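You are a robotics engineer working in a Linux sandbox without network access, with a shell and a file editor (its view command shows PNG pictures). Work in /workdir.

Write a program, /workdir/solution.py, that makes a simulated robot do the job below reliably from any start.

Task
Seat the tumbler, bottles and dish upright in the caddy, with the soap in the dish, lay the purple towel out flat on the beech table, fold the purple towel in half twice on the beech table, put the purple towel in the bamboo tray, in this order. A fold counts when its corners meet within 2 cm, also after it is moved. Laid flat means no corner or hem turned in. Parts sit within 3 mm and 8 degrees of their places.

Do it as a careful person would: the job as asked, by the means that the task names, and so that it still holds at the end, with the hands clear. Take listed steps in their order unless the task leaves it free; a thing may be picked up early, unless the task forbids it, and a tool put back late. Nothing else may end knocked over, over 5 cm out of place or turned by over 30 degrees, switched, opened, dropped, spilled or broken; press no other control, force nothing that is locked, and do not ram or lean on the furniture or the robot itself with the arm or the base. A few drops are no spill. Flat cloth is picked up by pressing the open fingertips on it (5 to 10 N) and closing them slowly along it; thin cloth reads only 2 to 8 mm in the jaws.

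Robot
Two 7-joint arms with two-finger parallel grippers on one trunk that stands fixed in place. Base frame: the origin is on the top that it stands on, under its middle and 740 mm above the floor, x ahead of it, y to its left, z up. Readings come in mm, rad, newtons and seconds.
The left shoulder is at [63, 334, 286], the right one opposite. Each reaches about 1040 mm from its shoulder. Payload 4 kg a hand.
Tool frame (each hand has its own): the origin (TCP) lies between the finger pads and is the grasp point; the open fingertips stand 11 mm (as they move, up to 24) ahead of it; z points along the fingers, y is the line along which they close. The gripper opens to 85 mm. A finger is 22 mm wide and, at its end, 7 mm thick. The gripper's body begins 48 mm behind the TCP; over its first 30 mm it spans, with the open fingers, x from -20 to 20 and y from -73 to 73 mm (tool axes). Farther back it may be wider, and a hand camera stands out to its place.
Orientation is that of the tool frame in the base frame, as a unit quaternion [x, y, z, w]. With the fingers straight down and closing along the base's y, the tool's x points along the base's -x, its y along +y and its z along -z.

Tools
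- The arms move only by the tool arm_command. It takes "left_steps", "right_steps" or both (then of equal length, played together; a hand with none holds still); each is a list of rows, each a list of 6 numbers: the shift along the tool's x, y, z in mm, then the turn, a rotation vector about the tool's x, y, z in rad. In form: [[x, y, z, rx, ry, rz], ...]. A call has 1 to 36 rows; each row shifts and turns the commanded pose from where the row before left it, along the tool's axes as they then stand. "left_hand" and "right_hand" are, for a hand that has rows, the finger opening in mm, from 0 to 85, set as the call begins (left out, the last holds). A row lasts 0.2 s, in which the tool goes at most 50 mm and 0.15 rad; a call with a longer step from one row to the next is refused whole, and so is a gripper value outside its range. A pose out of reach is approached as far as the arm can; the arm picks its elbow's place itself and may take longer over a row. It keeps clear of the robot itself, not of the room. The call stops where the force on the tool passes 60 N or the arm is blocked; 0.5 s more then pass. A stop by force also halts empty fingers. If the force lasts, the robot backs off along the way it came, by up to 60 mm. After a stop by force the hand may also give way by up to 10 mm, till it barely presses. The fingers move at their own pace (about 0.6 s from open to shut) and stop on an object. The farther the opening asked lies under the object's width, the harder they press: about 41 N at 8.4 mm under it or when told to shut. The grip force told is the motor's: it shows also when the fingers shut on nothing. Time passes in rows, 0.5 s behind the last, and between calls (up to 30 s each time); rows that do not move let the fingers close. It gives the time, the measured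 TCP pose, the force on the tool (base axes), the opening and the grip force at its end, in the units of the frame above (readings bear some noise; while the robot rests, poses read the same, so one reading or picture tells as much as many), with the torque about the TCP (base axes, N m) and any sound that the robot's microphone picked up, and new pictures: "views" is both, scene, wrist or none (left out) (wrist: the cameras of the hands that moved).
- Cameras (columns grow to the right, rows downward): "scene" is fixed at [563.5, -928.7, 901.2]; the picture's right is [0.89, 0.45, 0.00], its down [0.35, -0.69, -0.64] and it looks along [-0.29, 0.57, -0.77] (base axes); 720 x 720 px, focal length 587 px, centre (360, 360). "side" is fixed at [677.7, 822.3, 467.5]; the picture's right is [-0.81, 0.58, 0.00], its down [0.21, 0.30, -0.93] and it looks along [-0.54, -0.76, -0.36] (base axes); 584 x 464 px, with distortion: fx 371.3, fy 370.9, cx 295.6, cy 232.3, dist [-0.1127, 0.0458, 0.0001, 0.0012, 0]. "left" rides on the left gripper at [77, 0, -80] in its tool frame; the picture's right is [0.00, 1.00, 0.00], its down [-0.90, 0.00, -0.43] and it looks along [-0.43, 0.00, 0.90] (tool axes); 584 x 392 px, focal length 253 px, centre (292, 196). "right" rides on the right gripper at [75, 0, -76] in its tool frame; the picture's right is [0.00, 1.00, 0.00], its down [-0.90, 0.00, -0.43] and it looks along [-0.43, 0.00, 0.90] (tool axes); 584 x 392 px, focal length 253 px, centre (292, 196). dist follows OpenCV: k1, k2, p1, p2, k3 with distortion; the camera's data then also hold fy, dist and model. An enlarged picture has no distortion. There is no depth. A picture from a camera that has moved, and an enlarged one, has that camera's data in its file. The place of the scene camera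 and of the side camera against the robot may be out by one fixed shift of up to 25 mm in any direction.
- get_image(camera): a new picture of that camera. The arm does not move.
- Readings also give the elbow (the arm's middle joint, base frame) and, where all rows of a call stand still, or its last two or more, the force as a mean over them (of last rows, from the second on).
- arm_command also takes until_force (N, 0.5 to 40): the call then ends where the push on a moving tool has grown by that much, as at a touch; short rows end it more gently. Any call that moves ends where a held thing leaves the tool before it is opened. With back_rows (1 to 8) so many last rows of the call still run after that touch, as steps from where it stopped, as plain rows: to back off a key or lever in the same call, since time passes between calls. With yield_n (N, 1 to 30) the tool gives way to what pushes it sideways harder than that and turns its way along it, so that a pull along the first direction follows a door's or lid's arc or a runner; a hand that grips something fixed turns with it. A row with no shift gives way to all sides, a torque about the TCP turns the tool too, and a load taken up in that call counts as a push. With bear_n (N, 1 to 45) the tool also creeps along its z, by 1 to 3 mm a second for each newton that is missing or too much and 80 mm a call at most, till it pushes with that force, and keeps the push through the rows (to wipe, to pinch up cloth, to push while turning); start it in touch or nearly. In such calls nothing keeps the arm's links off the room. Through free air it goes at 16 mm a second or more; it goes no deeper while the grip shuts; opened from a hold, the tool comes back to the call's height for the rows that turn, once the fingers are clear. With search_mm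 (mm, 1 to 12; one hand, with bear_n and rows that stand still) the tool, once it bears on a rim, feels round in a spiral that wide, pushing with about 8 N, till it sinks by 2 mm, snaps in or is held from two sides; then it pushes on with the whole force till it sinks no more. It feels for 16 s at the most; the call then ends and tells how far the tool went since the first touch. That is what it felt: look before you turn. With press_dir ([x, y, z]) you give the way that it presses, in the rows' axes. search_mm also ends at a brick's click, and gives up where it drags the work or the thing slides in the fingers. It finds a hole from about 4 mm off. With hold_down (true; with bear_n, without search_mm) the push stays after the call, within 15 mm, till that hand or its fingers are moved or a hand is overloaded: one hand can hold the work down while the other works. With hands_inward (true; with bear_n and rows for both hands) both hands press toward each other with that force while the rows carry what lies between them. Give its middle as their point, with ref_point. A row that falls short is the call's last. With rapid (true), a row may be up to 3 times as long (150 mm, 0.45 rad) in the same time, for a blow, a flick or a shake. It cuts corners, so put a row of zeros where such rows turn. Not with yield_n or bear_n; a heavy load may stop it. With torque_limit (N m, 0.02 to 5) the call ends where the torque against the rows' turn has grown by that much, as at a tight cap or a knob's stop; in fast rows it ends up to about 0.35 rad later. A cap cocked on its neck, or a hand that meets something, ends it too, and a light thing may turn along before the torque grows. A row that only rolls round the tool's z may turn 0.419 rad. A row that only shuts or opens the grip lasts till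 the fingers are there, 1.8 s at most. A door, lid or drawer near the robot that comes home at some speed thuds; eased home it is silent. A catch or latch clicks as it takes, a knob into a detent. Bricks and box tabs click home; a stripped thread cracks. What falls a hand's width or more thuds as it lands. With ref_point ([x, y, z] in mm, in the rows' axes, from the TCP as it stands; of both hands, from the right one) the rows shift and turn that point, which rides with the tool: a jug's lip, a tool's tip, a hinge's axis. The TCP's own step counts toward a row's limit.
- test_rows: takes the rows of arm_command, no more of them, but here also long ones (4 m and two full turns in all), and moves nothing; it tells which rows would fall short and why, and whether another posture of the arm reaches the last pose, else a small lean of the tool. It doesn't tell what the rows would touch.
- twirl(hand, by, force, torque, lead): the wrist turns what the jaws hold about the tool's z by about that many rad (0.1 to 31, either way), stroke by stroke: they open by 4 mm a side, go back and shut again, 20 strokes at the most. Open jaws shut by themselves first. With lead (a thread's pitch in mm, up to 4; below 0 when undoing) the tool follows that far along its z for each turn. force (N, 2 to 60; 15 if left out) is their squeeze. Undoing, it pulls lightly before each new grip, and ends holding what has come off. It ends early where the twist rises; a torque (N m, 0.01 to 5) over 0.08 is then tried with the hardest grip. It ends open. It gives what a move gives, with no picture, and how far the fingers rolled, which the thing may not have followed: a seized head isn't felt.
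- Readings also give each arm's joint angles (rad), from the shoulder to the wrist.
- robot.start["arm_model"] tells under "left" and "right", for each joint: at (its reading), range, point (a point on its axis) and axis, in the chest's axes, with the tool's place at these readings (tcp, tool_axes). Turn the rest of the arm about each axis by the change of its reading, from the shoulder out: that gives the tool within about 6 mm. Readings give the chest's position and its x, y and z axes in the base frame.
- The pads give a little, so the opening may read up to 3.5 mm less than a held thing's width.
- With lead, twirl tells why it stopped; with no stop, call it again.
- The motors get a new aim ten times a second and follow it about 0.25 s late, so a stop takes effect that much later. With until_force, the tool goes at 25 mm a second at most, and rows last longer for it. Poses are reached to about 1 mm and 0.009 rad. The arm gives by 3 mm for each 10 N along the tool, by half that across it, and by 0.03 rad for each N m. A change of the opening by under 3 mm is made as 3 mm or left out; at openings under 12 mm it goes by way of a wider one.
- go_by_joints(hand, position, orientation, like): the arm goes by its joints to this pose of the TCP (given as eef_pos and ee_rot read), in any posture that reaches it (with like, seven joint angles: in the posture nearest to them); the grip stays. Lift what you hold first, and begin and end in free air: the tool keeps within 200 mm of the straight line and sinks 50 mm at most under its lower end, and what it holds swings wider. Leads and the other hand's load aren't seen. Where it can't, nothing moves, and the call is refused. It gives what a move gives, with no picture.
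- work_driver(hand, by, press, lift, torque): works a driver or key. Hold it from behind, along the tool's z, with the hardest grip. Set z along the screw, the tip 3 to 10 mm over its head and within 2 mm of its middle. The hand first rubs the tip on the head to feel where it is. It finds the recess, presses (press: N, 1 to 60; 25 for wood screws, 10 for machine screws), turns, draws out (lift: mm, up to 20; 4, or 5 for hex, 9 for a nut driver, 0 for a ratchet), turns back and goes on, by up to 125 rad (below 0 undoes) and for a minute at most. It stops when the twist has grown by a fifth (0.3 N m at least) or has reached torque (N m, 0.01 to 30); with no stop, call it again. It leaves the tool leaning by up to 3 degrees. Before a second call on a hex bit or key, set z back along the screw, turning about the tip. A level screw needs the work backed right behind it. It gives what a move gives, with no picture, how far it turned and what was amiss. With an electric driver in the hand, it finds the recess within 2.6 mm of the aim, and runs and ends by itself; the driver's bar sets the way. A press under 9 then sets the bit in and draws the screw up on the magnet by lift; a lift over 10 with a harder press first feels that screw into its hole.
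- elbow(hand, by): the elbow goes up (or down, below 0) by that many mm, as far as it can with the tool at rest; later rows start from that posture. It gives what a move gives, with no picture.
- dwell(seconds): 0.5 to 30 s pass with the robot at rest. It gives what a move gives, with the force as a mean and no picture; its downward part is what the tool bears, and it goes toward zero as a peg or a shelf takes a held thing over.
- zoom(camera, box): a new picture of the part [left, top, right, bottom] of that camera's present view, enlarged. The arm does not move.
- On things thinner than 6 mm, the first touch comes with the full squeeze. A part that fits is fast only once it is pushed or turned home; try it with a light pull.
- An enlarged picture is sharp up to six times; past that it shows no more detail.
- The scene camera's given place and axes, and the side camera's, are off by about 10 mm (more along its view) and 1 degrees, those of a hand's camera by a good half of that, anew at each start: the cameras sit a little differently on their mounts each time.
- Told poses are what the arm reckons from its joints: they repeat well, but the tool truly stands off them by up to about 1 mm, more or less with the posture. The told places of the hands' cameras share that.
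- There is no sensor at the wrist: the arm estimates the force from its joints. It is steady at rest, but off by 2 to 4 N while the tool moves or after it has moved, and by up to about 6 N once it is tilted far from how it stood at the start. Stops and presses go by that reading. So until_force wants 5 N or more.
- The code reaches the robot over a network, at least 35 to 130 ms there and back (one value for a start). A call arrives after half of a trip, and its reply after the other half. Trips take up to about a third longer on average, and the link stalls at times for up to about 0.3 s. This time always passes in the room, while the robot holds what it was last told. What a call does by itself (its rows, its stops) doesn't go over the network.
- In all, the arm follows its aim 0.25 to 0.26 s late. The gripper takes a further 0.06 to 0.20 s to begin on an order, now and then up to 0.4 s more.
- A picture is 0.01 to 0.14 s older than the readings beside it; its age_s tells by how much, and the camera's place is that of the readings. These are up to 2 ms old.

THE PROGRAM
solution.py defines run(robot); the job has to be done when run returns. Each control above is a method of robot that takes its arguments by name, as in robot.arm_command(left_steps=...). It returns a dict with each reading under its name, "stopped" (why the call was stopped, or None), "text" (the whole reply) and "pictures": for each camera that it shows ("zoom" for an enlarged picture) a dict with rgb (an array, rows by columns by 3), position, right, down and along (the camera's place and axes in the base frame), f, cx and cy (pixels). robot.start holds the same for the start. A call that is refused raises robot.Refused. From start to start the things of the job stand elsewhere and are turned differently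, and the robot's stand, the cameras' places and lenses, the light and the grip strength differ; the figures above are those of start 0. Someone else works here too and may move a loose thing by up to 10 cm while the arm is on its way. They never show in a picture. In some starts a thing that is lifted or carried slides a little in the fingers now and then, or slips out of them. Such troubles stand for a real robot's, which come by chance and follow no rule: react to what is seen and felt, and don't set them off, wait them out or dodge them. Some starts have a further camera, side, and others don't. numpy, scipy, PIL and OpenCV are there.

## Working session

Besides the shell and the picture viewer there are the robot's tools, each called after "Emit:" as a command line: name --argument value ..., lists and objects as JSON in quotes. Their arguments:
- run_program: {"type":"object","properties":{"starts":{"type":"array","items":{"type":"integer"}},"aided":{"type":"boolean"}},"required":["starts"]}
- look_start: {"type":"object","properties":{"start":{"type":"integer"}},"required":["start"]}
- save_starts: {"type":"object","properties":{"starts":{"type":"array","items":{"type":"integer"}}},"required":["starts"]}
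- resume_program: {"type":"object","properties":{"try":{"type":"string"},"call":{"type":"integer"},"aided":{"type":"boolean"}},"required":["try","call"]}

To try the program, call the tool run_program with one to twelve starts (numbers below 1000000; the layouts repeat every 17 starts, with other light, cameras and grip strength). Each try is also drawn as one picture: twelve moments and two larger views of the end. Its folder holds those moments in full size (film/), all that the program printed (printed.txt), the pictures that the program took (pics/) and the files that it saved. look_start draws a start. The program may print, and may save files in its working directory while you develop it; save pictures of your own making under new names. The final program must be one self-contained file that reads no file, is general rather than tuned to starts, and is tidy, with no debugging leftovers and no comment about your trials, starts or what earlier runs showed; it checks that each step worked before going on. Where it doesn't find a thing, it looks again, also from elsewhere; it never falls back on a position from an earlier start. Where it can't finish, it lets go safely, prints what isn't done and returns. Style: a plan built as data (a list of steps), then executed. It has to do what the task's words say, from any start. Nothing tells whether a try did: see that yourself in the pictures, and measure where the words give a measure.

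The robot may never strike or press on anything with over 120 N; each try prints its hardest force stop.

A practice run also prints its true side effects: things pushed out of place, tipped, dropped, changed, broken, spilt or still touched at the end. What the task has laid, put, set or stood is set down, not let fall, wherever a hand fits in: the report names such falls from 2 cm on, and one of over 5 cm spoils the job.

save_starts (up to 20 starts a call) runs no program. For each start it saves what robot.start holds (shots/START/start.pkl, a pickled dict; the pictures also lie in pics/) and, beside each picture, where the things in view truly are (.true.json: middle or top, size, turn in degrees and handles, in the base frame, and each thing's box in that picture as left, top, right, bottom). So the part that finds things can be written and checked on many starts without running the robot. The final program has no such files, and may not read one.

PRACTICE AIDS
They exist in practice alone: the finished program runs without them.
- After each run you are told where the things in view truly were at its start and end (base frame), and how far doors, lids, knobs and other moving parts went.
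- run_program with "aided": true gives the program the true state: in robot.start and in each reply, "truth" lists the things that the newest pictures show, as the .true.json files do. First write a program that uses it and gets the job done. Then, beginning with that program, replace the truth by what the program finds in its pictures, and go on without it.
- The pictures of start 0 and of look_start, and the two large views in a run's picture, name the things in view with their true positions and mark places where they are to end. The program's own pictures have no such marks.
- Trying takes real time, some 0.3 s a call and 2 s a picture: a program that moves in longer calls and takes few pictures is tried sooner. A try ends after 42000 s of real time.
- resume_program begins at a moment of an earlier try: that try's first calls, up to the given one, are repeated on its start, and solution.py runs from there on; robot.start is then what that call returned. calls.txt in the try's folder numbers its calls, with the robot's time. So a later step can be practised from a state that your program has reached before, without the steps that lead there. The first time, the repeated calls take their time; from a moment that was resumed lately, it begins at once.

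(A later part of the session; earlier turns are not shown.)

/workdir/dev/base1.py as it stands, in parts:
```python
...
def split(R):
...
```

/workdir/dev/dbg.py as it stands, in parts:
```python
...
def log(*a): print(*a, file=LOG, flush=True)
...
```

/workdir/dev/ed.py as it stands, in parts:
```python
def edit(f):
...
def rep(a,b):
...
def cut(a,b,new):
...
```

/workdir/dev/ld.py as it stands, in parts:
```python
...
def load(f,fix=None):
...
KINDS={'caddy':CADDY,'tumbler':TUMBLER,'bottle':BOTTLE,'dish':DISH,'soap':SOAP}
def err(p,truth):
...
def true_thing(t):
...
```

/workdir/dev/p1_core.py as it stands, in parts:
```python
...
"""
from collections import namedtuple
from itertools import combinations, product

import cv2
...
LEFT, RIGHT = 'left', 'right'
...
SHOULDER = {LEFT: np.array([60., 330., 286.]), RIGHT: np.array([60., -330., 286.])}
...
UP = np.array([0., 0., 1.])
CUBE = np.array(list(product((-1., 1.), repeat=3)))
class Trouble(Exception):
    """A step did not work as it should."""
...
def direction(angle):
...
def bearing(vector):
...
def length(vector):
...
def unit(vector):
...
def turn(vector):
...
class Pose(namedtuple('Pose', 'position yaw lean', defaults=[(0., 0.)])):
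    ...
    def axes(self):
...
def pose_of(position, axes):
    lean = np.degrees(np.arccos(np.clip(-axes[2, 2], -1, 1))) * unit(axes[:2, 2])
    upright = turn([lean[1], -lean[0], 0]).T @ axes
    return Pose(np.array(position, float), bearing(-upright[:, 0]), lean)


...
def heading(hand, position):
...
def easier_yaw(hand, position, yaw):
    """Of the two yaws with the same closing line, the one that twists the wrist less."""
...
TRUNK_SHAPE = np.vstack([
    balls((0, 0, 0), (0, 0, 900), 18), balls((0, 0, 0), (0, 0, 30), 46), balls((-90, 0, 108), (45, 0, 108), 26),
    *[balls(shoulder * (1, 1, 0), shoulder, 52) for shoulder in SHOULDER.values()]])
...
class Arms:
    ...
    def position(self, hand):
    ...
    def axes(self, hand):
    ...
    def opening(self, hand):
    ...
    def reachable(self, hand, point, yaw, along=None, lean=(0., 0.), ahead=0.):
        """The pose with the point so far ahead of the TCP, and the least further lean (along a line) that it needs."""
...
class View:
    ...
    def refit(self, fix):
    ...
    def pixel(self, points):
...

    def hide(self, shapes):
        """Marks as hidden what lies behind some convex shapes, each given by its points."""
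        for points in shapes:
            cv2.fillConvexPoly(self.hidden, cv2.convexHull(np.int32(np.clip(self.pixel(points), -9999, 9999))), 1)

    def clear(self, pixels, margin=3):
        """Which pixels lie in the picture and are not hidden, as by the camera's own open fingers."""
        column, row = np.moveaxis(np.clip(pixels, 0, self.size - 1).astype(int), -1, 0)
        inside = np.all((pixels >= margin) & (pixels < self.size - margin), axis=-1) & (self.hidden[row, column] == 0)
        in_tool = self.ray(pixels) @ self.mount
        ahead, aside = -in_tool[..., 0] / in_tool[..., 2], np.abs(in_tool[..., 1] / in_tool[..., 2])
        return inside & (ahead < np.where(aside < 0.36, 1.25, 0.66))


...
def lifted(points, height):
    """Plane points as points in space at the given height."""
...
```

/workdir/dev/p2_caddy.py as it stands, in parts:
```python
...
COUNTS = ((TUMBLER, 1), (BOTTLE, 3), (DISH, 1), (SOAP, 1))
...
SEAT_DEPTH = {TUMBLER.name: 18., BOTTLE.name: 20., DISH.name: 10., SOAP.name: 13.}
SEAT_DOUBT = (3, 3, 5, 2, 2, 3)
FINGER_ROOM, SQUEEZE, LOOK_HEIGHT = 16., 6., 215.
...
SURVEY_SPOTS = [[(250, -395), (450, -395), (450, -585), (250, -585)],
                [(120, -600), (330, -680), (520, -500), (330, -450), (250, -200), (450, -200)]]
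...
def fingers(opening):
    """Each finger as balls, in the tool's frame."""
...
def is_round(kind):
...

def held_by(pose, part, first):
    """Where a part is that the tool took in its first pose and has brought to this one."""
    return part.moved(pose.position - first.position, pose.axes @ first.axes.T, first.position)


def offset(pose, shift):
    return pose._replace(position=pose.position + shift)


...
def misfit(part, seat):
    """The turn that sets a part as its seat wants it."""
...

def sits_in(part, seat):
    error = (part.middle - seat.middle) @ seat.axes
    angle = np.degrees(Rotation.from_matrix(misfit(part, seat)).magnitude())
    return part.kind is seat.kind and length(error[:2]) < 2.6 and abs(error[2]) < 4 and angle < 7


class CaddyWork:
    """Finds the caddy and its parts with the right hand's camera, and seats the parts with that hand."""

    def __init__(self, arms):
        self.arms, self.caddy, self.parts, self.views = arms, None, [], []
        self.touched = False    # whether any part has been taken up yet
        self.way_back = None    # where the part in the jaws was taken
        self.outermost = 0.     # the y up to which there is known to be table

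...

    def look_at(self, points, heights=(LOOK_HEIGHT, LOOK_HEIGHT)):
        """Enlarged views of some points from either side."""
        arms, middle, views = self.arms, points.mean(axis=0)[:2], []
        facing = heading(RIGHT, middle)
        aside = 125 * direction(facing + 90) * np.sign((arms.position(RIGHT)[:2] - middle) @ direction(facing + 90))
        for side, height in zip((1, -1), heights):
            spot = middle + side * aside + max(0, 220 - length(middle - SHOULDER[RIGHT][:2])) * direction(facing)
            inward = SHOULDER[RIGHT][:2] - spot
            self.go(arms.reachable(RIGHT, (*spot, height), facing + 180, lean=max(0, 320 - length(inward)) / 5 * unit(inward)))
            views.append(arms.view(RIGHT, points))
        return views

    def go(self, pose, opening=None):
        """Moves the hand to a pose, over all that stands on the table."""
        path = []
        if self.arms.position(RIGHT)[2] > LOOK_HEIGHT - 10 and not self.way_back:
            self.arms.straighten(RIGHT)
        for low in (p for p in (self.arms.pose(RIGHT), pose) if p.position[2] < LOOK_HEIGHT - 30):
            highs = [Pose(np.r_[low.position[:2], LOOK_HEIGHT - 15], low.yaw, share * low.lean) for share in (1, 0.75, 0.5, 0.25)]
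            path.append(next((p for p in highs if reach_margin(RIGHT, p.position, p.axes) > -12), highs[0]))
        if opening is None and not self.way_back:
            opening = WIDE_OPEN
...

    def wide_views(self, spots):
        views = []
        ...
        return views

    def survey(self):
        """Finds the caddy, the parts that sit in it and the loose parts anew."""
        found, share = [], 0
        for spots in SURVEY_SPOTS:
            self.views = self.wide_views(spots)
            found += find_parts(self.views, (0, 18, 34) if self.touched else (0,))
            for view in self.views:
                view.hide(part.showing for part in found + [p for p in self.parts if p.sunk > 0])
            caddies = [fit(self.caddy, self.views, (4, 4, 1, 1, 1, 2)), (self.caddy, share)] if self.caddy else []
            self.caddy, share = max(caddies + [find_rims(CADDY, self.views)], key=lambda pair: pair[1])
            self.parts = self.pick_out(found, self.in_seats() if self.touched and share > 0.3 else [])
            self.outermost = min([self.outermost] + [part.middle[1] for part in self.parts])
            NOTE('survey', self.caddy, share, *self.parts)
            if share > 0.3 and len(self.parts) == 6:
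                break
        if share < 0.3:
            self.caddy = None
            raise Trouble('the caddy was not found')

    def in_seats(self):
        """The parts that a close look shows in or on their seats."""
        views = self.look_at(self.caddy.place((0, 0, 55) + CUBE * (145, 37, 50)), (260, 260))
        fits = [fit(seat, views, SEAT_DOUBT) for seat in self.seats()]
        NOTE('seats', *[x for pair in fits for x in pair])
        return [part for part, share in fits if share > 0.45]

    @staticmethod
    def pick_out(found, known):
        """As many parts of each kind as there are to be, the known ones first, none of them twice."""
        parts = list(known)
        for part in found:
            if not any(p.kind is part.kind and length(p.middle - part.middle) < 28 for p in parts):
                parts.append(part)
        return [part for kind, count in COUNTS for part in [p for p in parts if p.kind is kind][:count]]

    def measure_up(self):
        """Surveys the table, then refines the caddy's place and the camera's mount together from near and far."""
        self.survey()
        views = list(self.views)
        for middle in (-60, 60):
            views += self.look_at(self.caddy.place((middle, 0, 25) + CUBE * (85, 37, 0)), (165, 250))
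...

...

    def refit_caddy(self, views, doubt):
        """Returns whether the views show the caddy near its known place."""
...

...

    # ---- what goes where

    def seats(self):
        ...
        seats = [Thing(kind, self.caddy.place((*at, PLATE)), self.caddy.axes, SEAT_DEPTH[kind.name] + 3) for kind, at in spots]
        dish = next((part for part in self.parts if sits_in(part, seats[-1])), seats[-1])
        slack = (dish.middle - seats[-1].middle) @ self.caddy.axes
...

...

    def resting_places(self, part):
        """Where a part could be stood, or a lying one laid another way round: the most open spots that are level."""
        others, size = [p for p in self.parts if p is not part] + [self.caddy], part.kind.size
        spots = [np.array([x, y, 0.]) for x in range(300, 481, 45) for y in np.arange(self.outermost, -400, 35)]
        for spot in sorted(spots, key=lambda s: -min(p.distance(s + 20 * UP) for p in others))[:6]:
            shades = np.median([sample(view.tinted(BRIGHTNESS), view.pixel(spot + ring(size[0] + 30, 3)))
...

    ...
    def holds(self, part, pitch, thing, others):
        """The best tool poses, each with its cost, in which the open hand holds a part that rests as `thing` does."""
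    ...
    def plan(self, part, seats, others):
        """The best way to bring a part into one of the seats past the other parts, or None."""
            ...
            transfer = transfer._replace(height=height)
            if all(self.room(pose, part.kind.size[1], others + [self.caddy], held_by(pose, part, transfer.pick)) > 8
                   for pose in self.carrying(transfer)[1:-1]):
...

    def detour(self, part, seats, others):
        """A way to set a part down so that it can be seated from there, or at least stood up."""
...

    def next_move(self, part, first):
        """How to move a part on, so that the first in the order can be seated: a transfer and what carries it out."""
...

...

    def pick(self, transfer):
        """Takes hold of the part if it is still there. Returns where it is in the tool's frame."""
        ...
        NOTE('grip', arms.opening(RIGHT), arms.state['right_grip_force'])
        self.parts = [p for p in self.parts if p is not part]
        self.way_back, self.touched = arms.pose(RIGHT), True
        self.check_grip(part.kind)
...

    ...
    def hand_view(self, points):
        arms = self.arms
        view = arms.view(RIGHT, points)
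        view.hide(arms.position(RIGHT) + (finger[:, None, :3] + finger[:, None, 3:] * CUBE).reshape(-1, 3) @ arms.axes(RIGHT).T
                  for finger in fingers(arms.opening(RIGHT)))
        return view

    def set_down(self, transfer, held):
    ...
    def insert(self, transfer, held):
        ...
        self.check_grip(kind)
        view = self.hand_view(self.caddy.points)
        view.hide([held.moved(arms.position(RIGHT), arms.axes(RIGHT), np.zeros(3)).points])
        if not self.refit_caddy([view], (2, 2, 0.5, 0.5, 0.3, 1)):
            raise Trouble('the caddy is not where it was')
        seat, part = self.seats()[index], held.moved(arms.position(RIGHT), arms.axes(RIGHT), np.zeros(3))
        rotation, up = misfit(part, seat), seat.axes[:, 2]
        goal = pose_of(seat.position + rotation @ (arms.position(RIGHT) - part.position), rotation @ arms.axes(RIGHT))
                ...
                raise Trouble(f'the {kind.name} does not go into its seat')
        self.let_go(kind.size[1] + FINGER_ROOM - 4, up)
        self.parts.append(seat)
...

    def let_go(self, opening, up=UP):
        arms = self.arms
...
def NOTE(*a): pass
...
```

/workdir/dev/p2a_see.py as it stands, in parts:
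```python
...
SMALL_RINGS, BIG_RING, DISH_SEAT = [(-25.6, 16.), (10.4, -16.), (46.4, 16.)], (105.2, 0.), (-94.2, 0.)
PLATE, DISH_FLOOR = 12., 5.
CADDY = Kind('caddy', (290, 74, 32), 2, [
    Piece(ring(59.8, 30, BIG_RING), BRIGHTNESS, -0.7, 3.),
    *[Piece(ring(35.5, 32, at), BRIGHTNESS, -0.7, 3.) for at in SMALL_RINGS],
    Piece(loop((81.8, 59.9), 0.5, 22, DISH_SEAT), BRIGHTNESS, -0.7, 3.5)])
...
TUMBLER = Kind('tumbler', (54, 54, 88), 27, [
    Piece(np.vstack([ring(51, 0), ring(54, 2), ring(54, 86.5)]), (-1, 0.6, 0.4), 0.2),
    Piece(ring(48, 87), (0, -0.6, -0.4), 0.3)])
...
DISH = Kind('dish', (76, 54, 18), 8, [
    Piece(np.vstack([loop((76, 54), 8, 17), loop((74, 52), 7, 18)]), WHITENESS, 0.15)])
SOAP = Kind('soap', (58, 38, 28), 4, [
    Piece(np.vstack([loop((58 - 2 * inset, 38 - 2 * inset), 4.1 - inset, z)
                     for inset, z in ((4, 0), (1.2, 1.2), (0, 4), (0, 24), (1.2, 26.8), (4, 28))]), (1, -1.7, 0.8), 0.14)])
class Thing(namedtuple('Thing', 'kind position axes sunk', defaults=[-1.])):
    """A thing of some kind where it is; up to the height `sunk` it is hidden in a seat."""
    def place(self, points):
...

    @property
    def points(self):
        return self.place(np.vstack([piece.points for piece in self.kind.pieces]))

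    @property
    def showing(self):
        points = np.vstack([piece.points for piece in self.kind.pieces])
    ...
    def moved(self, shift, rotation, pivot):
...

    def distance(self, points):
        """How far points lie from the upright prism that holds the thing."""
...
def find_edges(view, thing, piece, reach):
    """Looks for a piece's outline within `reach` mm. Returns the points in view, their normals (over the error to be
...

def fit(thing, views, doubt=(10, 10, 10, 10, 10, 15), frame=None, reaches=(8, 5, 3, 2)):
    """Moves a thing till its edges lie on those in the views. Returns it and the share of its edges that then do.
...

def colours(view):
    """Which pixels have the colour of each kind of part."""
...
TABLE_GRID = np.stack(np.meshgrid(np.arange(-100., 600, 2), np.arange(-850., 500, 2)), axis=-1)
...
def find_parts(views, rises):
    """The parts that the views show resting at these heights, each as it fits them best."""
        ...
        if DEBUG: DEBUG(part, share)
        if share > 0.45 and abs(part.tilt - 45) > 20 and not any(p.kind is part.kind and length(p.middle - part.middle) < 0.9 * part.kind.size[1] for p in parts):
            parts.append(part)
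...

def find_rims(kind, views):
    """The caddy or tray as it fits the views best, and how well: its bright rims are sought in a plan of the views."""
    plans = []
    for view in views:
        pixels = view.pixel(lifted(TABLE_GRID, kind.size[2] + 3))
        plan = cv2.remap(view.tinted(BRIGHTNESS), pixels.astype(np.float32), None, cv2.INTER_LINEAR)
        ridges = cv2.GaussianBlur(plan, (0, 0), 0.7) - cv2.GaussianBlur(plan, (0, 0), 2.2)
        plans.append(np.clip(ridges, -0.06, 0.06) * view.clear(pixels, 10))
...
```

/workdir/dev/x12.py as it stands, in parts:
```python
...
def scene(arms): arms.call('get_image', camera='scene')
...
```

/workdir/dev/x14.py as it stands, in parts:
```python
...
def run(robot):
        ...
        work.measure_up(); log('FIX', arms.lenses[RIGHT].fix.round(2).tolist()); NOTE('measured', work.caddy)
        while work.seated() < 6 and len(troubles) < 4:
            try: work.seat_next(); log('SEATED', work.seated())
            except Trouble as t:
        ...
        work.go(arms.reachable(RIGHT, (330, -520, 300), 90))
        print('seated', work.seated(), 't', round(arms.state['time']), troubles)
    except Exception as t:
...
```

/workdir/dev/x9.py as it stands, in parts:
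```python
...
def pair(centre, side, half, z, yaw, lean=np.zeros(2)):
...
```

```bash
cd /workdir; cp dev/p2_caddy.py dev/p2_caddy_v1.py; cp dev/p2a_see.py dev/p2a_see_v1.py; cat > /tmp/e.py <<'E'
exec(open('/workdir/dev/ed.py').read())
edit('/workdir/dev/p1_core.py')
rep("* unit(axes[:2, 2])\n    upright","* direction(bearing(axes[:, 2]))\n    upright")
rep("from collections import namedtuple\n","from collections import namedtuple\nfrom copy import copy\n")
cut("    def hide(self, shapes):","    def clear(self, pixels","""    def without(self, shapes):
        \"\"\"This view, less what lies behind some convex shapes, each given by its points.\"\"\"
        view = copy(self)
        view.hidden = self.hidden.copy()
        for points in shapes:
            cv2.fillConvexPoly(view.hidden, cv2.convexHull(np.int32(np.clip(self.pixel(points), -9999, 9999))), 1)
        return view

""")
edit('/workdir/dev/p2a_see.py')
cut("def fit(thing, views","def colours(view)",'''def fit(thing, views, doubt=(10, 10, 10, 10, 10, 15), reaches=(8, 5, 3, 2), parts=()):
    """Moves a thing till its edges lie on those in the views. Returns it and the share of its edges that then do.

    `doubt` tells how far it may well be shifted and turned; six further doubts let the views' camera shift and turn
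    on its mount as well. The `parts` may hide it, and those that are seated move with it.
    """
    fix, movers = views[0].fix, [thing] + [part for part in parts if part.seated]

    def changed(change):
        amounts = change * doubt
        for view in views if len(doubt) > 6 else ():
            view.refit(fix + amounts[6:])
        return [mover.moved(thing.axes @ amounts[:3], turn(thing.axes @ amounts[3:6]), thing.middle) for mover in movers]

    def misses(change):
        trials = changed(change)
        return np.concatenate([np.sum((view.pixel(trials[index].place(points)) - found) * normals, axis=1)
                               for view, index, (points, normals, found, _) in edges])

    change, steps = np.zeros(len(doubt)), np.eye(len(doubt))
    for reach in reaches:
        trials = changed(change)
        screens = [part.showing for part in trials[1:] + [part for part in parts if not part.seated]]
        edges = [(view, index, find_edges(view if index else view.without(screens), trial, piece, reach))
                 for view in views for index, trial in enumerate(trials) for piece in trial.kind.pieces]
        valid = np.concatenate([edge[3] for *_, edge in edges])
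        if valid.sum() < 20:
            return changed(0 * change)[0], 0.
        trust = np.concatenate([np.where(edge[3], 0.05 if index else 0.15, 0) for _, index, edge in edges])
        for spread in (reach, reach / 2, reach / 2):
            errors = misses(change)
            slopes = np.column_stack([(misses(change + 0.01 * step) - errors) / 0.01 for step in steps])
            weighted = slopes.T * (trust / (1 + (errors / spread) ** 2) ** 2)
            change -= np.linalg.solve(weighted @ slopes + steps, weighted @ errors + change)
    return changed(change)[0], np.mean(valid & (np.abs(misses(change)) < 2))


''')
rep('''    @property
    def points(self):''','''    @property
    def seated(self):
        return self.sunk > 0

    @property
    def points(self):''')
rep('''    def distance(self, points):''','''    def carried(self, before, after):
        """Where the thing is once what carries it, a tool's pose or another thing, has gone from one place to another."""
        return self.moved(after.position - before.position, after.axes @ before.axes.T, before.position)

    def same(self, other):
        return other.kind is self.kind and length(other.middle - self.middle) < 28

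    def distance(self, points):''')
rep("def find_rims(kind, views):","def find_rims(kind, views, parts=()):")
rep("    for view in views:\n        pixels = view.pixel(lifted(TABLE_GRID, kind","    views = [view.without(part.showing for part in parts) for view in views]\n    for view in views:\n        pixels = view.pixel(lifted(TABLE_GRID, kind")
rep("not any(p.kind is part.kind and length(p.middle - part.middle) < 0.9 * part.kind.size[1] for p in parts)","not any(p.kind is part.kind and length(p.middle - part.middle) < 0.9 * part.kind.size[1] for p in parts)")
edit('/workdir/dev/p2_caddy.py')
cut("def held_by(","def offset(","")
rep("held_by(pose, part, transfer.pick)","part.carried(transfer.pick, pose)")
cut("def sits_in(","class CaddyWork",'''def sits_in(part, seat):
    error = (part.middle - seat.middle) @ seat.axes
    angle = np.degrees(Rotation.from_matrix(misfit(part, seat)).magnitude())
    return length(error[:2]) < (2.6 if part.kind is SOAP else 3.5) and abs(error[2]) < 4 and angle < 7


''')
cut("    def look_at(self","    def go(self",'''    def view_from(self, spot, height, yaw, points=None):
        inward = SHOULDER[RIGHT][:2] - spot
        self.go(self.arms.reachable(RIGHT, (*spot, height), yaw, lean=max(0, 320 - length(inward)) / 5 * unit(inward)))
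        return self.arms.view(RIGHT, points)

    def nearest_first(self, spots):
        return min(spots, spots[::-1], key=lambda s: length(s[0] - self.arms.position(RIGHT)[:2]))

    def look_at(self, points, heights=(LOOK_HEIGHT, LOOK_HEIGHT)):
        """Enlarged views of some points from either side."""
        middle = points.mean(axis=0)[:2]
        facing = heading(RIGHT, middle)
        middle = middle + max(0, 220 - length(middle - SHOULDER[RIGHT][:2])) * direction(facing)
        spots = self.nearest_first([middle + side * direction(facing + 90) for side in (-125, 125)])
        return [self.view_from(spot, height, facing + 180, points) for spot, height in zip(spots, heights)]

    def side_views(self):
        """Two views with the caddy lying across them."""
        middle, along = self.caddy.position[:2], unit(self.caddy.axes[:2, 0])
        along = along * np.sign(along @ (middle - SHOULDER[RIGHT][:2]))
        middle = middle + max(0, 270 - length(middle - SHOULDER[RIGHT][:2])) * along
        yaw = easier_yaw(RIGHT, middle, bearing(along) + 90)
        spots = self.nearest_first([middle - 35 * direction(yaw) + 45 * along, middle + 95 * direction(yaw) - 25 * along])
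        return [self.view_from(spot, 240, yaw, self.caddy.place((0, 0, 55) + CUBE * (145, 37, 50))) for spot in spots]

''')
cut("    def wide_views(","    def measure_up(",'''    def survey(self):
        """Finds the caddy, the parts that sit in it and the loose parts anew."""
        found = []
        for spots in SURVEY_SPOTS:
            self.views = []
            for spot in self.nearest_first(spots):
                self.go(self.arms.reachable(RIGHT, (*spot, 340), 90))
                self.views.append(self.arms.view(RIGHT))
            found += find_parts(self.views, (0, 18, 34) if self.touched else (0,))
            self.parts = self.pick_out(self.seated() + found)
            located = self.touched and self.inspect()
            if not located:
                caddy, share = find_rims(CADDY, self.views, found)
                if share > 0.3:
                    self.take_caddy(caddy)
                    located = not self.touched or self.inspect()
            self.parts = self.pick_out(self.seated() + self.loose() + found)
            self.outermost = min([self.outermost] + [part.middle[1] for part in self.parts])
            NOTE('survey', self.caddy, located, *self.parts)
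            if located and len(self.parts) == 6:
                return
        if not located:
            raise Trouble('the caddy was not found')

    @staticmethod
    def pick_out(found):
        """As many parts of each kind as there are to be, the first ones first, none of them twice."""
        parts = []
        for part in found:
            if not any(part.same(p) for p in parts):
                parts.append(part)
        return [part for kind, count in COUNTS for part in [p for p in parts if p.kind is kind][:count]]

    def inspect(self, drag=np.zeros(3)):
        """Finds the caddy again, which may have been dragged, and what sits in it. Returns whether it was there."""
        views = self.side_views()
        if not self.refit_caddy(views, (6, 6, 2, 3, 1.5, 3), [share * drag for share in (0, 0.5, 1)[:1 + int(length(drag))]]):
            return False
        for index in range(6):
            seat = self.seats()[index]
            part, share = fit(seat, views, SEAT_DOUBT)
            NOTE('seat', part, share)
            expected = any(seat.same(p) for p in self.parts)
            self.parts = self.others(seat)
            if share > (0.3 if expected else 0.45):
                slack = (part.middle - seat.middle) @ seat.axes * (1, 1, 0) * (seat.kind is DISH)
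                self.parts.append(seat._replace(position=seat.place(np.clip(slack, -1.2, 1.2))) if sits_in(part, seat)
                                  else part._replace(sunk=-1.))
        return True

''')
rep('''        for view in views:
            view.hide(part.showing for part in self.parts)
        self.caddy, share = fit(self.caddy, views, (5, 5, 4, 4, 2, 2, 3, 3, 3, 0.4, 0.4, 0.3), reaches=(5, 3, 2, 2))
''','''        self.caddy, share = fit(self.caddy, views, (5, 5, 4, 4, 2, 2, 3, 3, 3, 0.4, 0.4, 0.3), (5, 3, 2, 2), self.parts)
''')
cut("    def refit_caddy(","    # ---- what goes where",'''    def take_caddy(self, caddy):
        self.parts = [part.carried(self.caddy, caddy) if part.seated else part for part in self.parts]
        self.caddy = caddy

    def refit_caddy(self, views, doubt, shifts=(0,)):
        """Returns whether the views show the caddy near its known place, or that place with one of the shifts."""
        fits = []
        for shift in shifts:
            guess = self.caddy._replace(position=self.caddy.position + shift)
            parts = [part.carried(self.caddy, guess) if part.seated else part for part in self.parts]
            fits.append(fit(guess, views, doubt, parts=parts))
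        caddy, share = max(fits, key=lambda pair: pair[1])
        NOTE('caddy', caddy, share)
        if share > 0.4:
            self.take_caddy(caddy)
        return share > 0.4

    def measure(self, part):
        """Takes a close look at a part that is to be moved."""
        if part.seated:
            return part
        views = self.look_at(part.middle + 55 * CUBE)
        fitted, share = fit(part, views)
        if fitted.tilt < 3.5:
            level = Rotation.align_vectors([UP], [fitted.axes[:, 2]])[0].as_matrix()
            fitted, share = fit(fitted.moved(0, level, fitted.middle), views, (3, 3, 3, 0, 0, 3), reaches=(3, 2))
        NOTE('part', fitted, share)
        if share < 0.4:
            raise Trouble(f'the {part.kind.name} is not where it was')
        self.parts = self.others(part) + [fitted]
        return fitted

''')
cut("        dish = next((part for part in self.parts if sits_in","    def resting_places(",'''        dish = next((part for part in self.seated() if part.kind is DISH), seats[-1])
        return seats + [Thing(SOAP, dish.place(DISH_FLOOR * UP), dish.axes, SEAT_DEPTH[SOAP.name] + 3)]

    def seated(self):
        return [part for part in self.parts if part.seated]

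    def loose(self):
        return [part for part in self.parts if not part.seated]

    def others(self, part):
        return [p for p in self.parts if not part.same(p)]

    def waiting(self):
        """The loose parts with a seat to go to, in the order that lets a hand lean over seats that are still empty."""
        nearness = [length(self.caddy.place((*at, 0))[:2] - SHOULDER[RIGHT][:2]) for at in (BIG_RING, DISH_SEAT)]
        order = ['tumbler', 'bottle', 'dish', 'soap'] if nearness[0] < nearness[1] else ['dish', 'soap', 'bottle', 'tumbler']
        return sorted((part for part in self.loose() if self.free_seats(part)),
                      key=lambda p: (self.caddy.distance(p.position) > 6, order.index(p.kind.name), p.tilt < 50, -p.position[1]))

    def free_seats(self, part):
        if part.kind is SOAP and not any(p.kind is DISH for p in self.seated()):
            return []
        return [seat for seat in self.seats() if seat.kind is part.kind and not any(seat.same(p) for p in self.others(part))]

''')
rep("others, size = [p for p in self.parts if p is not part] + [self.caddy], part.kind.size","others, size = self.others(part) + [self.caddy], part.kind.size")
rep("for p in others))[:6]:","for p in others))[:8]:")
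cut("    def next_move(","    def pick(self",'''    def seat_is_open(self, part, others):
        """Whether the hand could hold the part in one of its seats with ease."""
        standing = part._replace(axes=np.eye(3))
        return any(cost < 40 for seat in self.free_seats(part) for pitch in (0, 22, -22, 30, -30)
                   for cost, _ in self.holds(standing, pitch, seat, others))

    def way_in(self, part, seats):
        """A transfer that seats a part or brings it a step nearer to that, and what carries it out."""
        transfer = self.plan(part, seats, self.others(part))
        return (transfer, self.insert) if transfer else (seats and self.detour(part, seats, self.others(part)), self.set_down)

    def way_off(self, part, first, crowded):
        """A transfer that takes a part away from a crowded spot where it hinders the first one, and what carries it out."""
        others = self.others(part)
        seats = [seat for seat in self.free_seats(part)
                 if not part.seated and self.seat_is_open(first, [p for p in others if not first.same(p)] + [seat])]
        transfer, finish = self.way_in(part, seats)
        if transfer:
            return transfer, finish
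        places = [place for place in self.resting_places(part) if (place.tilt > 50) == (part.tilt > 50)
                  and length(place.middle - crowded) > length(part.middle - crowded) + 40]
        return self.plan(part, places, others), self.set_down

    def next_move(self):
        """The next transfer on the way to seating the first part in the order, and what carries it out."""
        first = self.measure(self.waiting()[0])
        transfer, finish = self.way_in(first, self.free_seats(first))
        crowded = (first if self.seat_is_open(first, self.others(first)) else self.free_seats(first)[0]).middle
        for neighbour in sorted(self.others(first), key=lambda part: length(part.middle - crowded)):
            if not transfer and not (neighbour.seated and (neighbour.kind in (DISH, SOAP) or crowded is first.middle)):
                transfer, finish = self.way_off(self.measure(neighbour), first, crowded)
        NOTE('plan', transfer)
        if not transfer:
            raise Trouble(f'the hand finds no way to move the {first.kind.name}')
        return transfer, finish

    # ---- moving a part

    def seat_next(self):
        """Seats one more part; if the hand cannot get at that one, it moves it or its neighbours first."""
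        count = len(self.seated())
        for _ in range(6):
            if not self.waiting():
                raise Trouble('no loose part was found')
            transfer, finish = self.next_move()
            finish(transfer, self.pick(transfer))
            if len(self.seated()) > count:
                return
        raise Trouble('no further part went into a seat')

''')
rep("""        crowded = (first if self.seat_is_open(first, self.others(first)) else self.free_seats(first)[0]).middle
        for neighbour in sorted(self.others(first), key=lambda part: length(part.middle - crowded)):
            if not transfer and not (neighbour.seated and (neighbour.kind in (DISH, SOAP) or crowded is first.middle)):
""","""        shut_in = not self.seat_is_open(first, self.others(first)) and self.seat_is_open(first, [])
        crowded = (self.free_seats(first)[0] if shut_in else first).middle
        for neighbour in sorted(self.others(first), key=lambda part: length(part.middle - crowded)):
            if not transfer and (not neighbour.seated or shut_in and is_round(neighbour.kind)):
""")
rep("self.parts = [p for p in self.parts if p is not part]\n","self.parts = self.others(part)\n")
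rep('''        view = arms.view(RIGHT, points)
        view.hide(arms.position(RIGHT) + (finger[:, None, :3] + finger[:, None, 3:] * CUBE).reshape(-1, 3) @ arms.axes(RIGHT).T
                  for finger in fingers(arms.opening(RIGHT)))
        return view
''','''        shapes = [(finger[:, None, :3] + finger[:, None, 3:] * CUBE).reshape(-1, 3) for finger in fingers(arms.opening(RIGHT))]
        return arms.view(RIGHT, points).without(arms.position(RIGHT) + shape @ arms.axes(RIGHT).T for shape in shapes)
''')
rep('''        view = self.hand_view(self.caddy.points)
        view.hide([held.moved(arms.position(RIGHT), arms.axes(RIGHT), np.zeros(3)).points])
        if not self.refit_caddy([view], (2, 2, 0.5, 0.5, 0.3, 1)):
            raise Trouble('the caddy is not where it was')
        seat, part = self.seats()[index], held.moved(arms.position(RIGHT), arms.axes(RIGHT), np.zeros(3))
''','''        part = held.moved(arms.position(RIGHT), arms.axes(RIGHT), np.zeros(3))
        if not self.refit_caddy([self.hand_view(self.caddy.points).without([part.points])], (2, 2, 0.5, 0.5, 0.3, 1)):
            raise Trouble('the caddy is not where it was')
        seat = self.seats()[index]
''')
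cut("        self.let_go(kind.size[1] + FINGER_ROOM - 4, up)","    def let_go(",'''        drag = (arms.position(RIGHT) - goal.position) * (1, 1, 0)
        self.let_go(kind.size[1] + FINGER_ROOM - 4, up)
        self.parts.append(seat)
        if not self.inspect(drag):
            raise Trouble('the caddy is not where it was')

''')
E
cat dev/ed.py; python3 /tmp/e.py; grep -n "\.hide(\|held_by\|frame=" dev/p*.py /tmp/dry/t2.py dev/fake.py; cat /tmp/dry/t2.py
```

```text
def edit(f):
    global s,F
    s=open('/workdir/dev/'+f).read(); F='/workdir/dev/'+f
def rep(a,b):
    global s
    assert s.count(a)==1,(s.count(a),a)
    s=s.replace(a,b); open(F,'w').write(s)
def cut(a,b,new):
    global s
    i=s.index(a); j=s.index(b,i); s=s[:i]+new+s[j:]; open(F,'w').write(s)
dev/p2_caddy.py:43:def held_by(pose, part, first):
dev/p2_caddy.py:118:                view.hide(part.showing for part in found + [p for p in self.parts if p.sunk > 0])
dev/p2_caddy.py:155:            view.hide(part.showing for part in self.parts)
dev/p2_caddy.py:170:            view.hide(part.showing for part in self.parts)
dev/p2_caddy.py:278:            if all(self.room(pose, part.kind.size[1], others + [self.caddy], held_by(pose, part, transfer.pick)) > 8
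dev/p2_caddy.py:366:        view.hide(arms.position(RIGHT) + (finger[:, None, :3] + finger[:, None, 3:] * CUBE).reshape(-1, 3) @ arms.axes(RIGHT).T
dev/p2_caddy.py:388:        view.hide([held.moved(arms.position(RIGHT), arms.axes(RIGHT), np.zeros(3)).points])
dev/p2_caddy_v1.py:43:def held_by(pose, part, first):
dev/p2_caddy_v1.py:118:                view.hide(part.showing for part in found + [p for p in self.parts if p.sunk > 0])
dev/p2_caddy_v1.py:155:            view.hide(part.showing for part in self.parts)
dev/p2_caddy_v1.py:170:            view.hide(part.showing for part in self.parts)
dev/p2_caddy_v1.py:278:            if all(self.room(pose, part.kind.size[1], others + [self.caddy], held_by(pose, part, transfer.pick)) > 8
dev/p2_caddy_v1.py:366:        view.hide(arms.position(RIGHT) + (finger[:, None, :3] + finger[:, None, 3:] * CUBE).reshape(-1, 3) @ arms.axes(RIGHT).T
dev/p2_caddy_v1.py:388:        view.hide([held.moved(arms.position(RIGHT), arms.axes(RIGHT), np.zeros(3)).points])
dev/p2a_see.py:118:def fit(thing, views, doubt=(10, 10, 10, 10, 10, 15), frame=None, reaches=(8, 5, 3, 2)):
dev/p2a_see_v1.py:118:def fit(thing, views, doubt=(10, 10, 10, 10, 10, 15), frame=None, reaches=(8, 5, 3, 2)):
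import sys; sys.path[:0]=['/workdir','/workdir/dev']
import fake,solution as S,numpy as np,pickle
S.pickle=type('P',(),{'dump':staticmethod(lambda *a:0)}); S.cv2.imwrite=lambda *a:0
import builtins; S.open=lambda *a:builtins.open('/dev/null','wb')
def true_thing(t):
    k=S.KINDS[t['name'].split()[-1]]; R=S.turn((0,0,t['yaw']+90))
    if t['tilt']==90: R=R@S.turn((0,90,0))
    return S.Thing(k,np.array(t['centre'])-k.size[2]/2*R[:,2],R)
S.align=lambda v,m:np.zeros(6)
S.fit=lambda thing,views,*a,**k:(thing,.9)
class R(fake.Robot):
    def zoom(s,camera,box): r=s.get_image(camera); r['pictures']={'zoom':r['pictures'][camera]}; return r
    def arm_command(s,**k):
        r=super().arm_command(**k); r['right_grip_force']=s.st['right_grip_force']=20
        if 'right_hand' in k and len(k['right_steps'])==1: r['right_opening']=s.st['right_opening']=k['right_hand']+4
        return r
    size=(1,1)
for k in map(int,sys.argv[1:]):
    r=R(k); th=[true_thing(t) for t in r.start['truth'] if t['name'].split()[-1] in S.KINDS]
    S.find_parts=lambda *v:th[1:]; S.find_rims=lambda k,v:(th[0],.9)
    print('==',k); S.COUNT[0]=0; S.run(r); print(S.COUNT[0],'calls')Traceback (most recent call last):
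  File "/tmp/e.py", line 2, in <module>
    edit('/workdir/dev/p1_core.py')
    ~~~~^^^^^^^^^^^^^^^^^^^^^^^^^^^
  File "<string>", line 3, in edit
FileNotFoundError: [Errno 2] No such file or directory: '/workdir/dev//workdir/dev/p1_core.py'
```

```bash
cd /workdir; mkdir -p dev/old; mv dev/p2_caddy_v1.py dev/p2a_see_v1.py dev/old/; sed -i "s#edit('/workdir/dev/#edit('#" /tmp/e.py; python3 /tmp/e.py && grep -n "\.hide(\|held_by\|frame=" dev/p*.py
cat > /tmp/t1.py <<'E'
exec(open('/workdir/dev/ld.py').read())
import time,json
class A: obstacles=TRUNK_SHAPE
class V:
    def tinted(s,t): return np.zeros((5,5))
    def pixel(s,p): return p[...,:2]*0
rng=np.random.default_rng(int(sys.argv[1]))
for k in range(17):
    T=[t for t in json.load(open(glob.glob(f'/workdir/shots/{k}/pics/*scene.true.json')[0]))['things'] if t['name'].split()[-1] in KINDS]
    th=[true_thing(t) for t in T]; w=CaddyWork(A()); w.caddy=th[0]; w.parts=th[1:]; w.views=[V()]; w.outermost=min(p.middle[1] for p in w.parts)
    w.measure=lambda p:p
    for i,p in enumerate(w.parts):
        if p.tilt>50 and rng.random()<.5: R=turn((0,0,180))@p.axes; w.parts[i]=Thing(p.kind,p.middle-41*R[:,2],R)
    out=[]; t0=time.time()
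    def d(tr): return f"{tr.part.kind.name[:3]}{'S'*tr.part.seated}{'L'*int(tr.part.tilt>50)}{'L'*int(tr.seat.tilt>50)} c{tr.cost:.0f}"
    while w.loose() and len(out)<20:
        try: tr,fin=w.next_move()
        except Trouble as t: out.append('NONE '+str(t)); break
        out.append('*'*(fin==w.set_down)+d(tr)); w.parts=w.others(tr.part)+[tr.seat]
        if int(sys.argv[1]): w.take_caddy(w.caddy.moved(rng.normal(size=3)*(2,2,0),turn((0,0,rng.normal())),w.caddy.middle))
    print(k,'|'.join(out),round(time.time()-t0,1),flush=True)
E
(python3 /tmp/t1.py 0 > /tmp/o0 &  python3 /tmp/t1.py 1 > /tmp/o1; wait); cat /tmp/o0; grep -E "NONE|\*.*\*|S c" /tmp/o1
```

```text
0 dis c22|soa c21|botL c18|bot c12|bot c14|tum c11 1.6
1 dis c18|bot c14|soa c28|botL c17|bot c13|tum c10 1.3
2 tum c14|bot c10|bot c11|bot c11|dis c12|soa c26 1.0
3 tum c14|*botLL c55|botL c18|bot c10|bot c12|dis c15|soa c13 3.7
4 tum c10|bot c10|bot c10|bot c14|dis c13|soa c11 1.2
5 tum c18|bot c10|bot c14|bot c16|dis c14|soa c13 1.3
6 tum c10|botL c22|bot c10|bot c13|dis c13|soa c11 1.0
7 tum c15|botL c18|bot c10|bot c12|dis c13|soa c19 1.3
8 tum c14|botL c21|bot c10|bot c16|dis c13|soa c11 1.5
9 tum c14|botL c22|*botLL c57|botL c19|bot c12|dis c15|soa c20 2.4
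10 dis c20|soa c19|*botLL c58|botL c19|bot c10|bot c13|tum c14 2.2
11 dis c18|*soa c51|soa c18|*botLL c61|botL c18|*botL c46|bot c10|bot c13|tum c11 3.9
12 tum c14|bot c10|*botL c45|bot c10|bot c13|dis c12|soa c15 4.1
13 tum c10|botL c18|bot c10|bot c12|dis c13|soa c11 1.4
14 dis c20|soa c20|bot c14|bot c11|bot c15|tum c10 1.2
15 tum c14|bot c11|*botLL c63|botL c22|bot c13|dis c13|soa c11 4.3
16 dis c17|soa c16|bot c10|bot c10|bot c14|tum c10 0.9
11 dis c18|*soa c57|soa c18|*botL c42|*botL c42|bot c10|bot c10|bot c13|tum c11 3.6
```

```bash
cd /workdir; cat > /tmp/t7.py <<'E'
exec(open('/workdir/dev/ld.py').read())
class A: obstacles=TRUNK_SHAPE
rng=np.random.default_rng(0)
for run,a,b,idx in (('015_start3',124,126,[0,1,2,3]),('015_start3',309,312,range(6)),('015_start12',180,182,range(5))):
    vs=[load(glob.glob(f'runs/{run}/{n}_*.pkl')[0],True) for n in (a,b)]
    T=[t for t in vs[0].truth if t['name'].split()[-1] in KINDS]; th=[true_thing(t) for t in T]
    c=th[0]
    if min(length(c.place((*BIG_RING,56))-p.middle) for p in th if p.kind is TUMBLER)>30: c=c.moved(0,turn((0,0,180)),c.middle)
    for d in (0,6,10,14):
        w=CaddyWork(A()); w.caddy=c; w.side_views=lambda:vs
        w.parts=[s for s in w.seats() if any(s.same(p) for p in th)]; n=len(w.parts)
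        w.take_caddy(c.moved(np.r_[d*direction(rng.uniform(0,360)),0],turn((0,0,d/5*rng.choice([-1,1]))),c.middle))
        out=[]; NOTE=lambda k,p,s: out.append(f'{s:.2f}')
        ok=w.inspect(); print(run,a,d,ok,err(w.caddy,T),n,len(w.seated()),*out)
E
python3 /tmp/t7.py
cat > /tmp/e.py <<'E'
exec(open('/workdir/dev/ed.py').read())
edit('x14.py')
rep("work.seated() < 6","len(work.seated()) < 6"); rep("log('SEATED', work.seated())","log('SEATED', len(work.seated()))"); rep("print('seated', work.seated()","print('seated', len(work.seated())")
E
python3 /tmp/e.py; cat dev/p1_core.py dev/p2a_see.py dev/p2_caddy.py dev/dbg.py dev/x14.py > solution.py; cd /tmp/dry; sed -i 's/S.find_rims=lambda k,v:/S.find_rims=lambda *k:/' t2.py; python3 t2.py 0 1 2 3 5 7 10 11 14 16 2>&1 | cut -c1-200 | paste - - - 
```

```text
015_start3 124 0 True cadd e(0.1,-1.2,-0.9) tilt 4.1/4 yaw -0.1 3 3 0.59 0.78 0.65 0.66 0.00 0.00 0.00
015_start3 124 6 True cadd e(0.1,-1.2,-0.9) tilt 4.1/4 yaw -0.1 3 3 0.59 0.78 0.65 0.66 0.00 0.00 0.00
015_start3 124 10 True cadd e(0.4,-1.2,-0.7) tilt 4.2/4 yaw -0.1 3 3 0.56 0.81 0.65 0.66 0.00 0.00 0.00
015_start3 124 14 False cadd e(11.9,-7.3,0.0) tilt 0.0/4 yaw 2.8 3 3 0.13
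015_start3 309 0 True cadd e(0.9,0.4,-0.7) tilt 0.9/0 yaw -0.4 6 5 0.55 0.87 0.67 0.62 0.58 0.83 1.00
015_start3 309 6 True cadd e(0.7,-0.1,-1.2) tilt 0.5/0 yaw -0.2 6 5 0.52 0.87 0.67 0.62 0.58 0.91 1.00
015_start3 309 10 True cadd e(1.4,-0.5,-0.1) tilt 0.8/0 yaw -0.6 6 5 0.54 0.86 0.67 0.62 0.57 0.87 1.00
015_start3 309 14 False cadd e(14.0,0.2,0.0) tilt 0.0/0 yaw 2.8 6 6 0.07
015_start12 180 0 True cadd e(0.5,0.0,-1.6) tilt 0.4/0 yaw 0.3 4 3 0.62 0.00 0.69 0.00 0.59 0.86 0.00
015_start12 180 6 True cadd e(0.6,-0.2,-1.3) tilt 0.6/0 yaw -0.3 4 3 0.64 0.00 0.69 0.00 0.59 0.86 0.00
015_start12 180 10 False cadd e(4.5,8.9,0.0) tilt 0.0/0 yaw -2.0 4 4 0.29
015_start12 180 14 False cadd e(-13.5,-3.6,0.0) tilt 0.0/0 yaw 2.8 4 4 0.15
numpy/_core/fromnumeric.py:3860: RuntimeWarning: Mean of empty slice.	  return _methods._mean(a, axis=axis, dtype=dtype,	
numpy/_core/_methods.py:136: RuntimeWarning: invalid value encountered in divide
  ret = um.true_divide(	== 0	seated 6 t 28 []
52 calls	== 1	seated 6 t 28 []
52 calls	== 2	seated 6 t 28 []
52 calls	== 3	seated 6 t 28 []
52 calls	== 5	seated 6 t 28 []
52 calls	== 7	seated 6 t 28 []
52 calls	== 10	seated 6 t 28 []
53 calls	== 11	seated 6 t 28 []
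52 calls	== 14	seated 6 t 28 []
52 calls	== 16	seated 6 t 28 []
52 calls		
```

```bash
cd /workdir; cat > /tmp/e.py <<'E'
exec(open('/workdir/dev/ed.py').read())
edit('p2_caddy.py')
rep("fits.append(fit(guess, views, doubt, parts=parts))","fits.append(fit(guess, views, doubt, (12, 8, 5, 3, 2)[doubt[0] < 5:], parts))")
E
python3 /tmp/e.py; sed -i "s/out.append(f'{s:.2f}')/out.append(f'{s:.2f}'+(err(p,T) if p.kind in (DISH,SOAP) and a==309 and d==0 else ''))/" /tmp/t7.py; python3 /tmp/t7.py
```

```text
015_start3 124 0 True cadd e(0.1,-1.2,-0.9) tilt 4.1/4 yaw -0.1 3 3 0.59 0.78 0.65 0.66 0.00 0.00 0.00
015_start3 124 6 True cadd e(0.1,-1.2,-0.9) tilt 4.1/4 yaw -0.1 3 3 0.59 0.78 0.65 0.66 0.00 0.00 0.00
015_start3 124 10 True cadd e(0.1,-1.2,-0.9) tilt 4.1/4 yaw -0.1 3 3 0.59 0.79 0.65 0.66 0.00 0.00 0.00
015_start3 124 14 False cadd e(11.9,-7.3,0.0) tilt 0.0/4 yaw 2.8 3 3 0.12
015_start3 309 0 True cadd e(0.9,0.4,-0.7) tilt 0.9/0 yaw -0.4 6 5 0.55 0.86 0.67 0.62 0.58 0.83dish e(-0.1,-0.5,-0.3) tilt 0.2/0 yaw -0.6 1.00soap e(-0.4,-0.7,0.3) tilt 0.8/0 yaw 0.4
015_start3 309 6 True cadd e(0.9,0.3,-0.8) tilt 0.8/0 yaw -0.4 6 5 0.54 0.87 0.67 0.62 0.58 0.87 1.00
015_start3 309 10 True cadd e(1.0,0.5,-0.6) tilt 0.9/0 yaw -0.5 6 5 0.55 0.82 0.67 0.63 0.58 0.82 1.00
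015_start3 309 14 False cadd e(14.0,0.2,0.0) tilt 0.0/0 yaw 2.8 6 6 0.07
015_start12 180 0 True cadd e(0.5,0.0,-1.6) tilt 0.4/0 yaw 0.3 4 3 0.62 0.00 0.69 0.00 0.59 0.86 0.00
015_start12 180 6 True cadd e(0.4,-0.0,-1.6) tilt 0.4/0 yaw 0.3 4 3 0.63 0.00 0.69 0.00 0.59 0.86 0.00
015_start12 180 10 True cadd e(0.7,0.1,-1.2) tilt 0.8/0 yaw 0.5 4 3 0.61 0.00 0.68 0.00 0.58 0.86 0.00
015_start12 180 14 False cadd e(-13.5,-3.6,0.0) tilt 0.0/0 yaw 2.8 4 4 0.17
```

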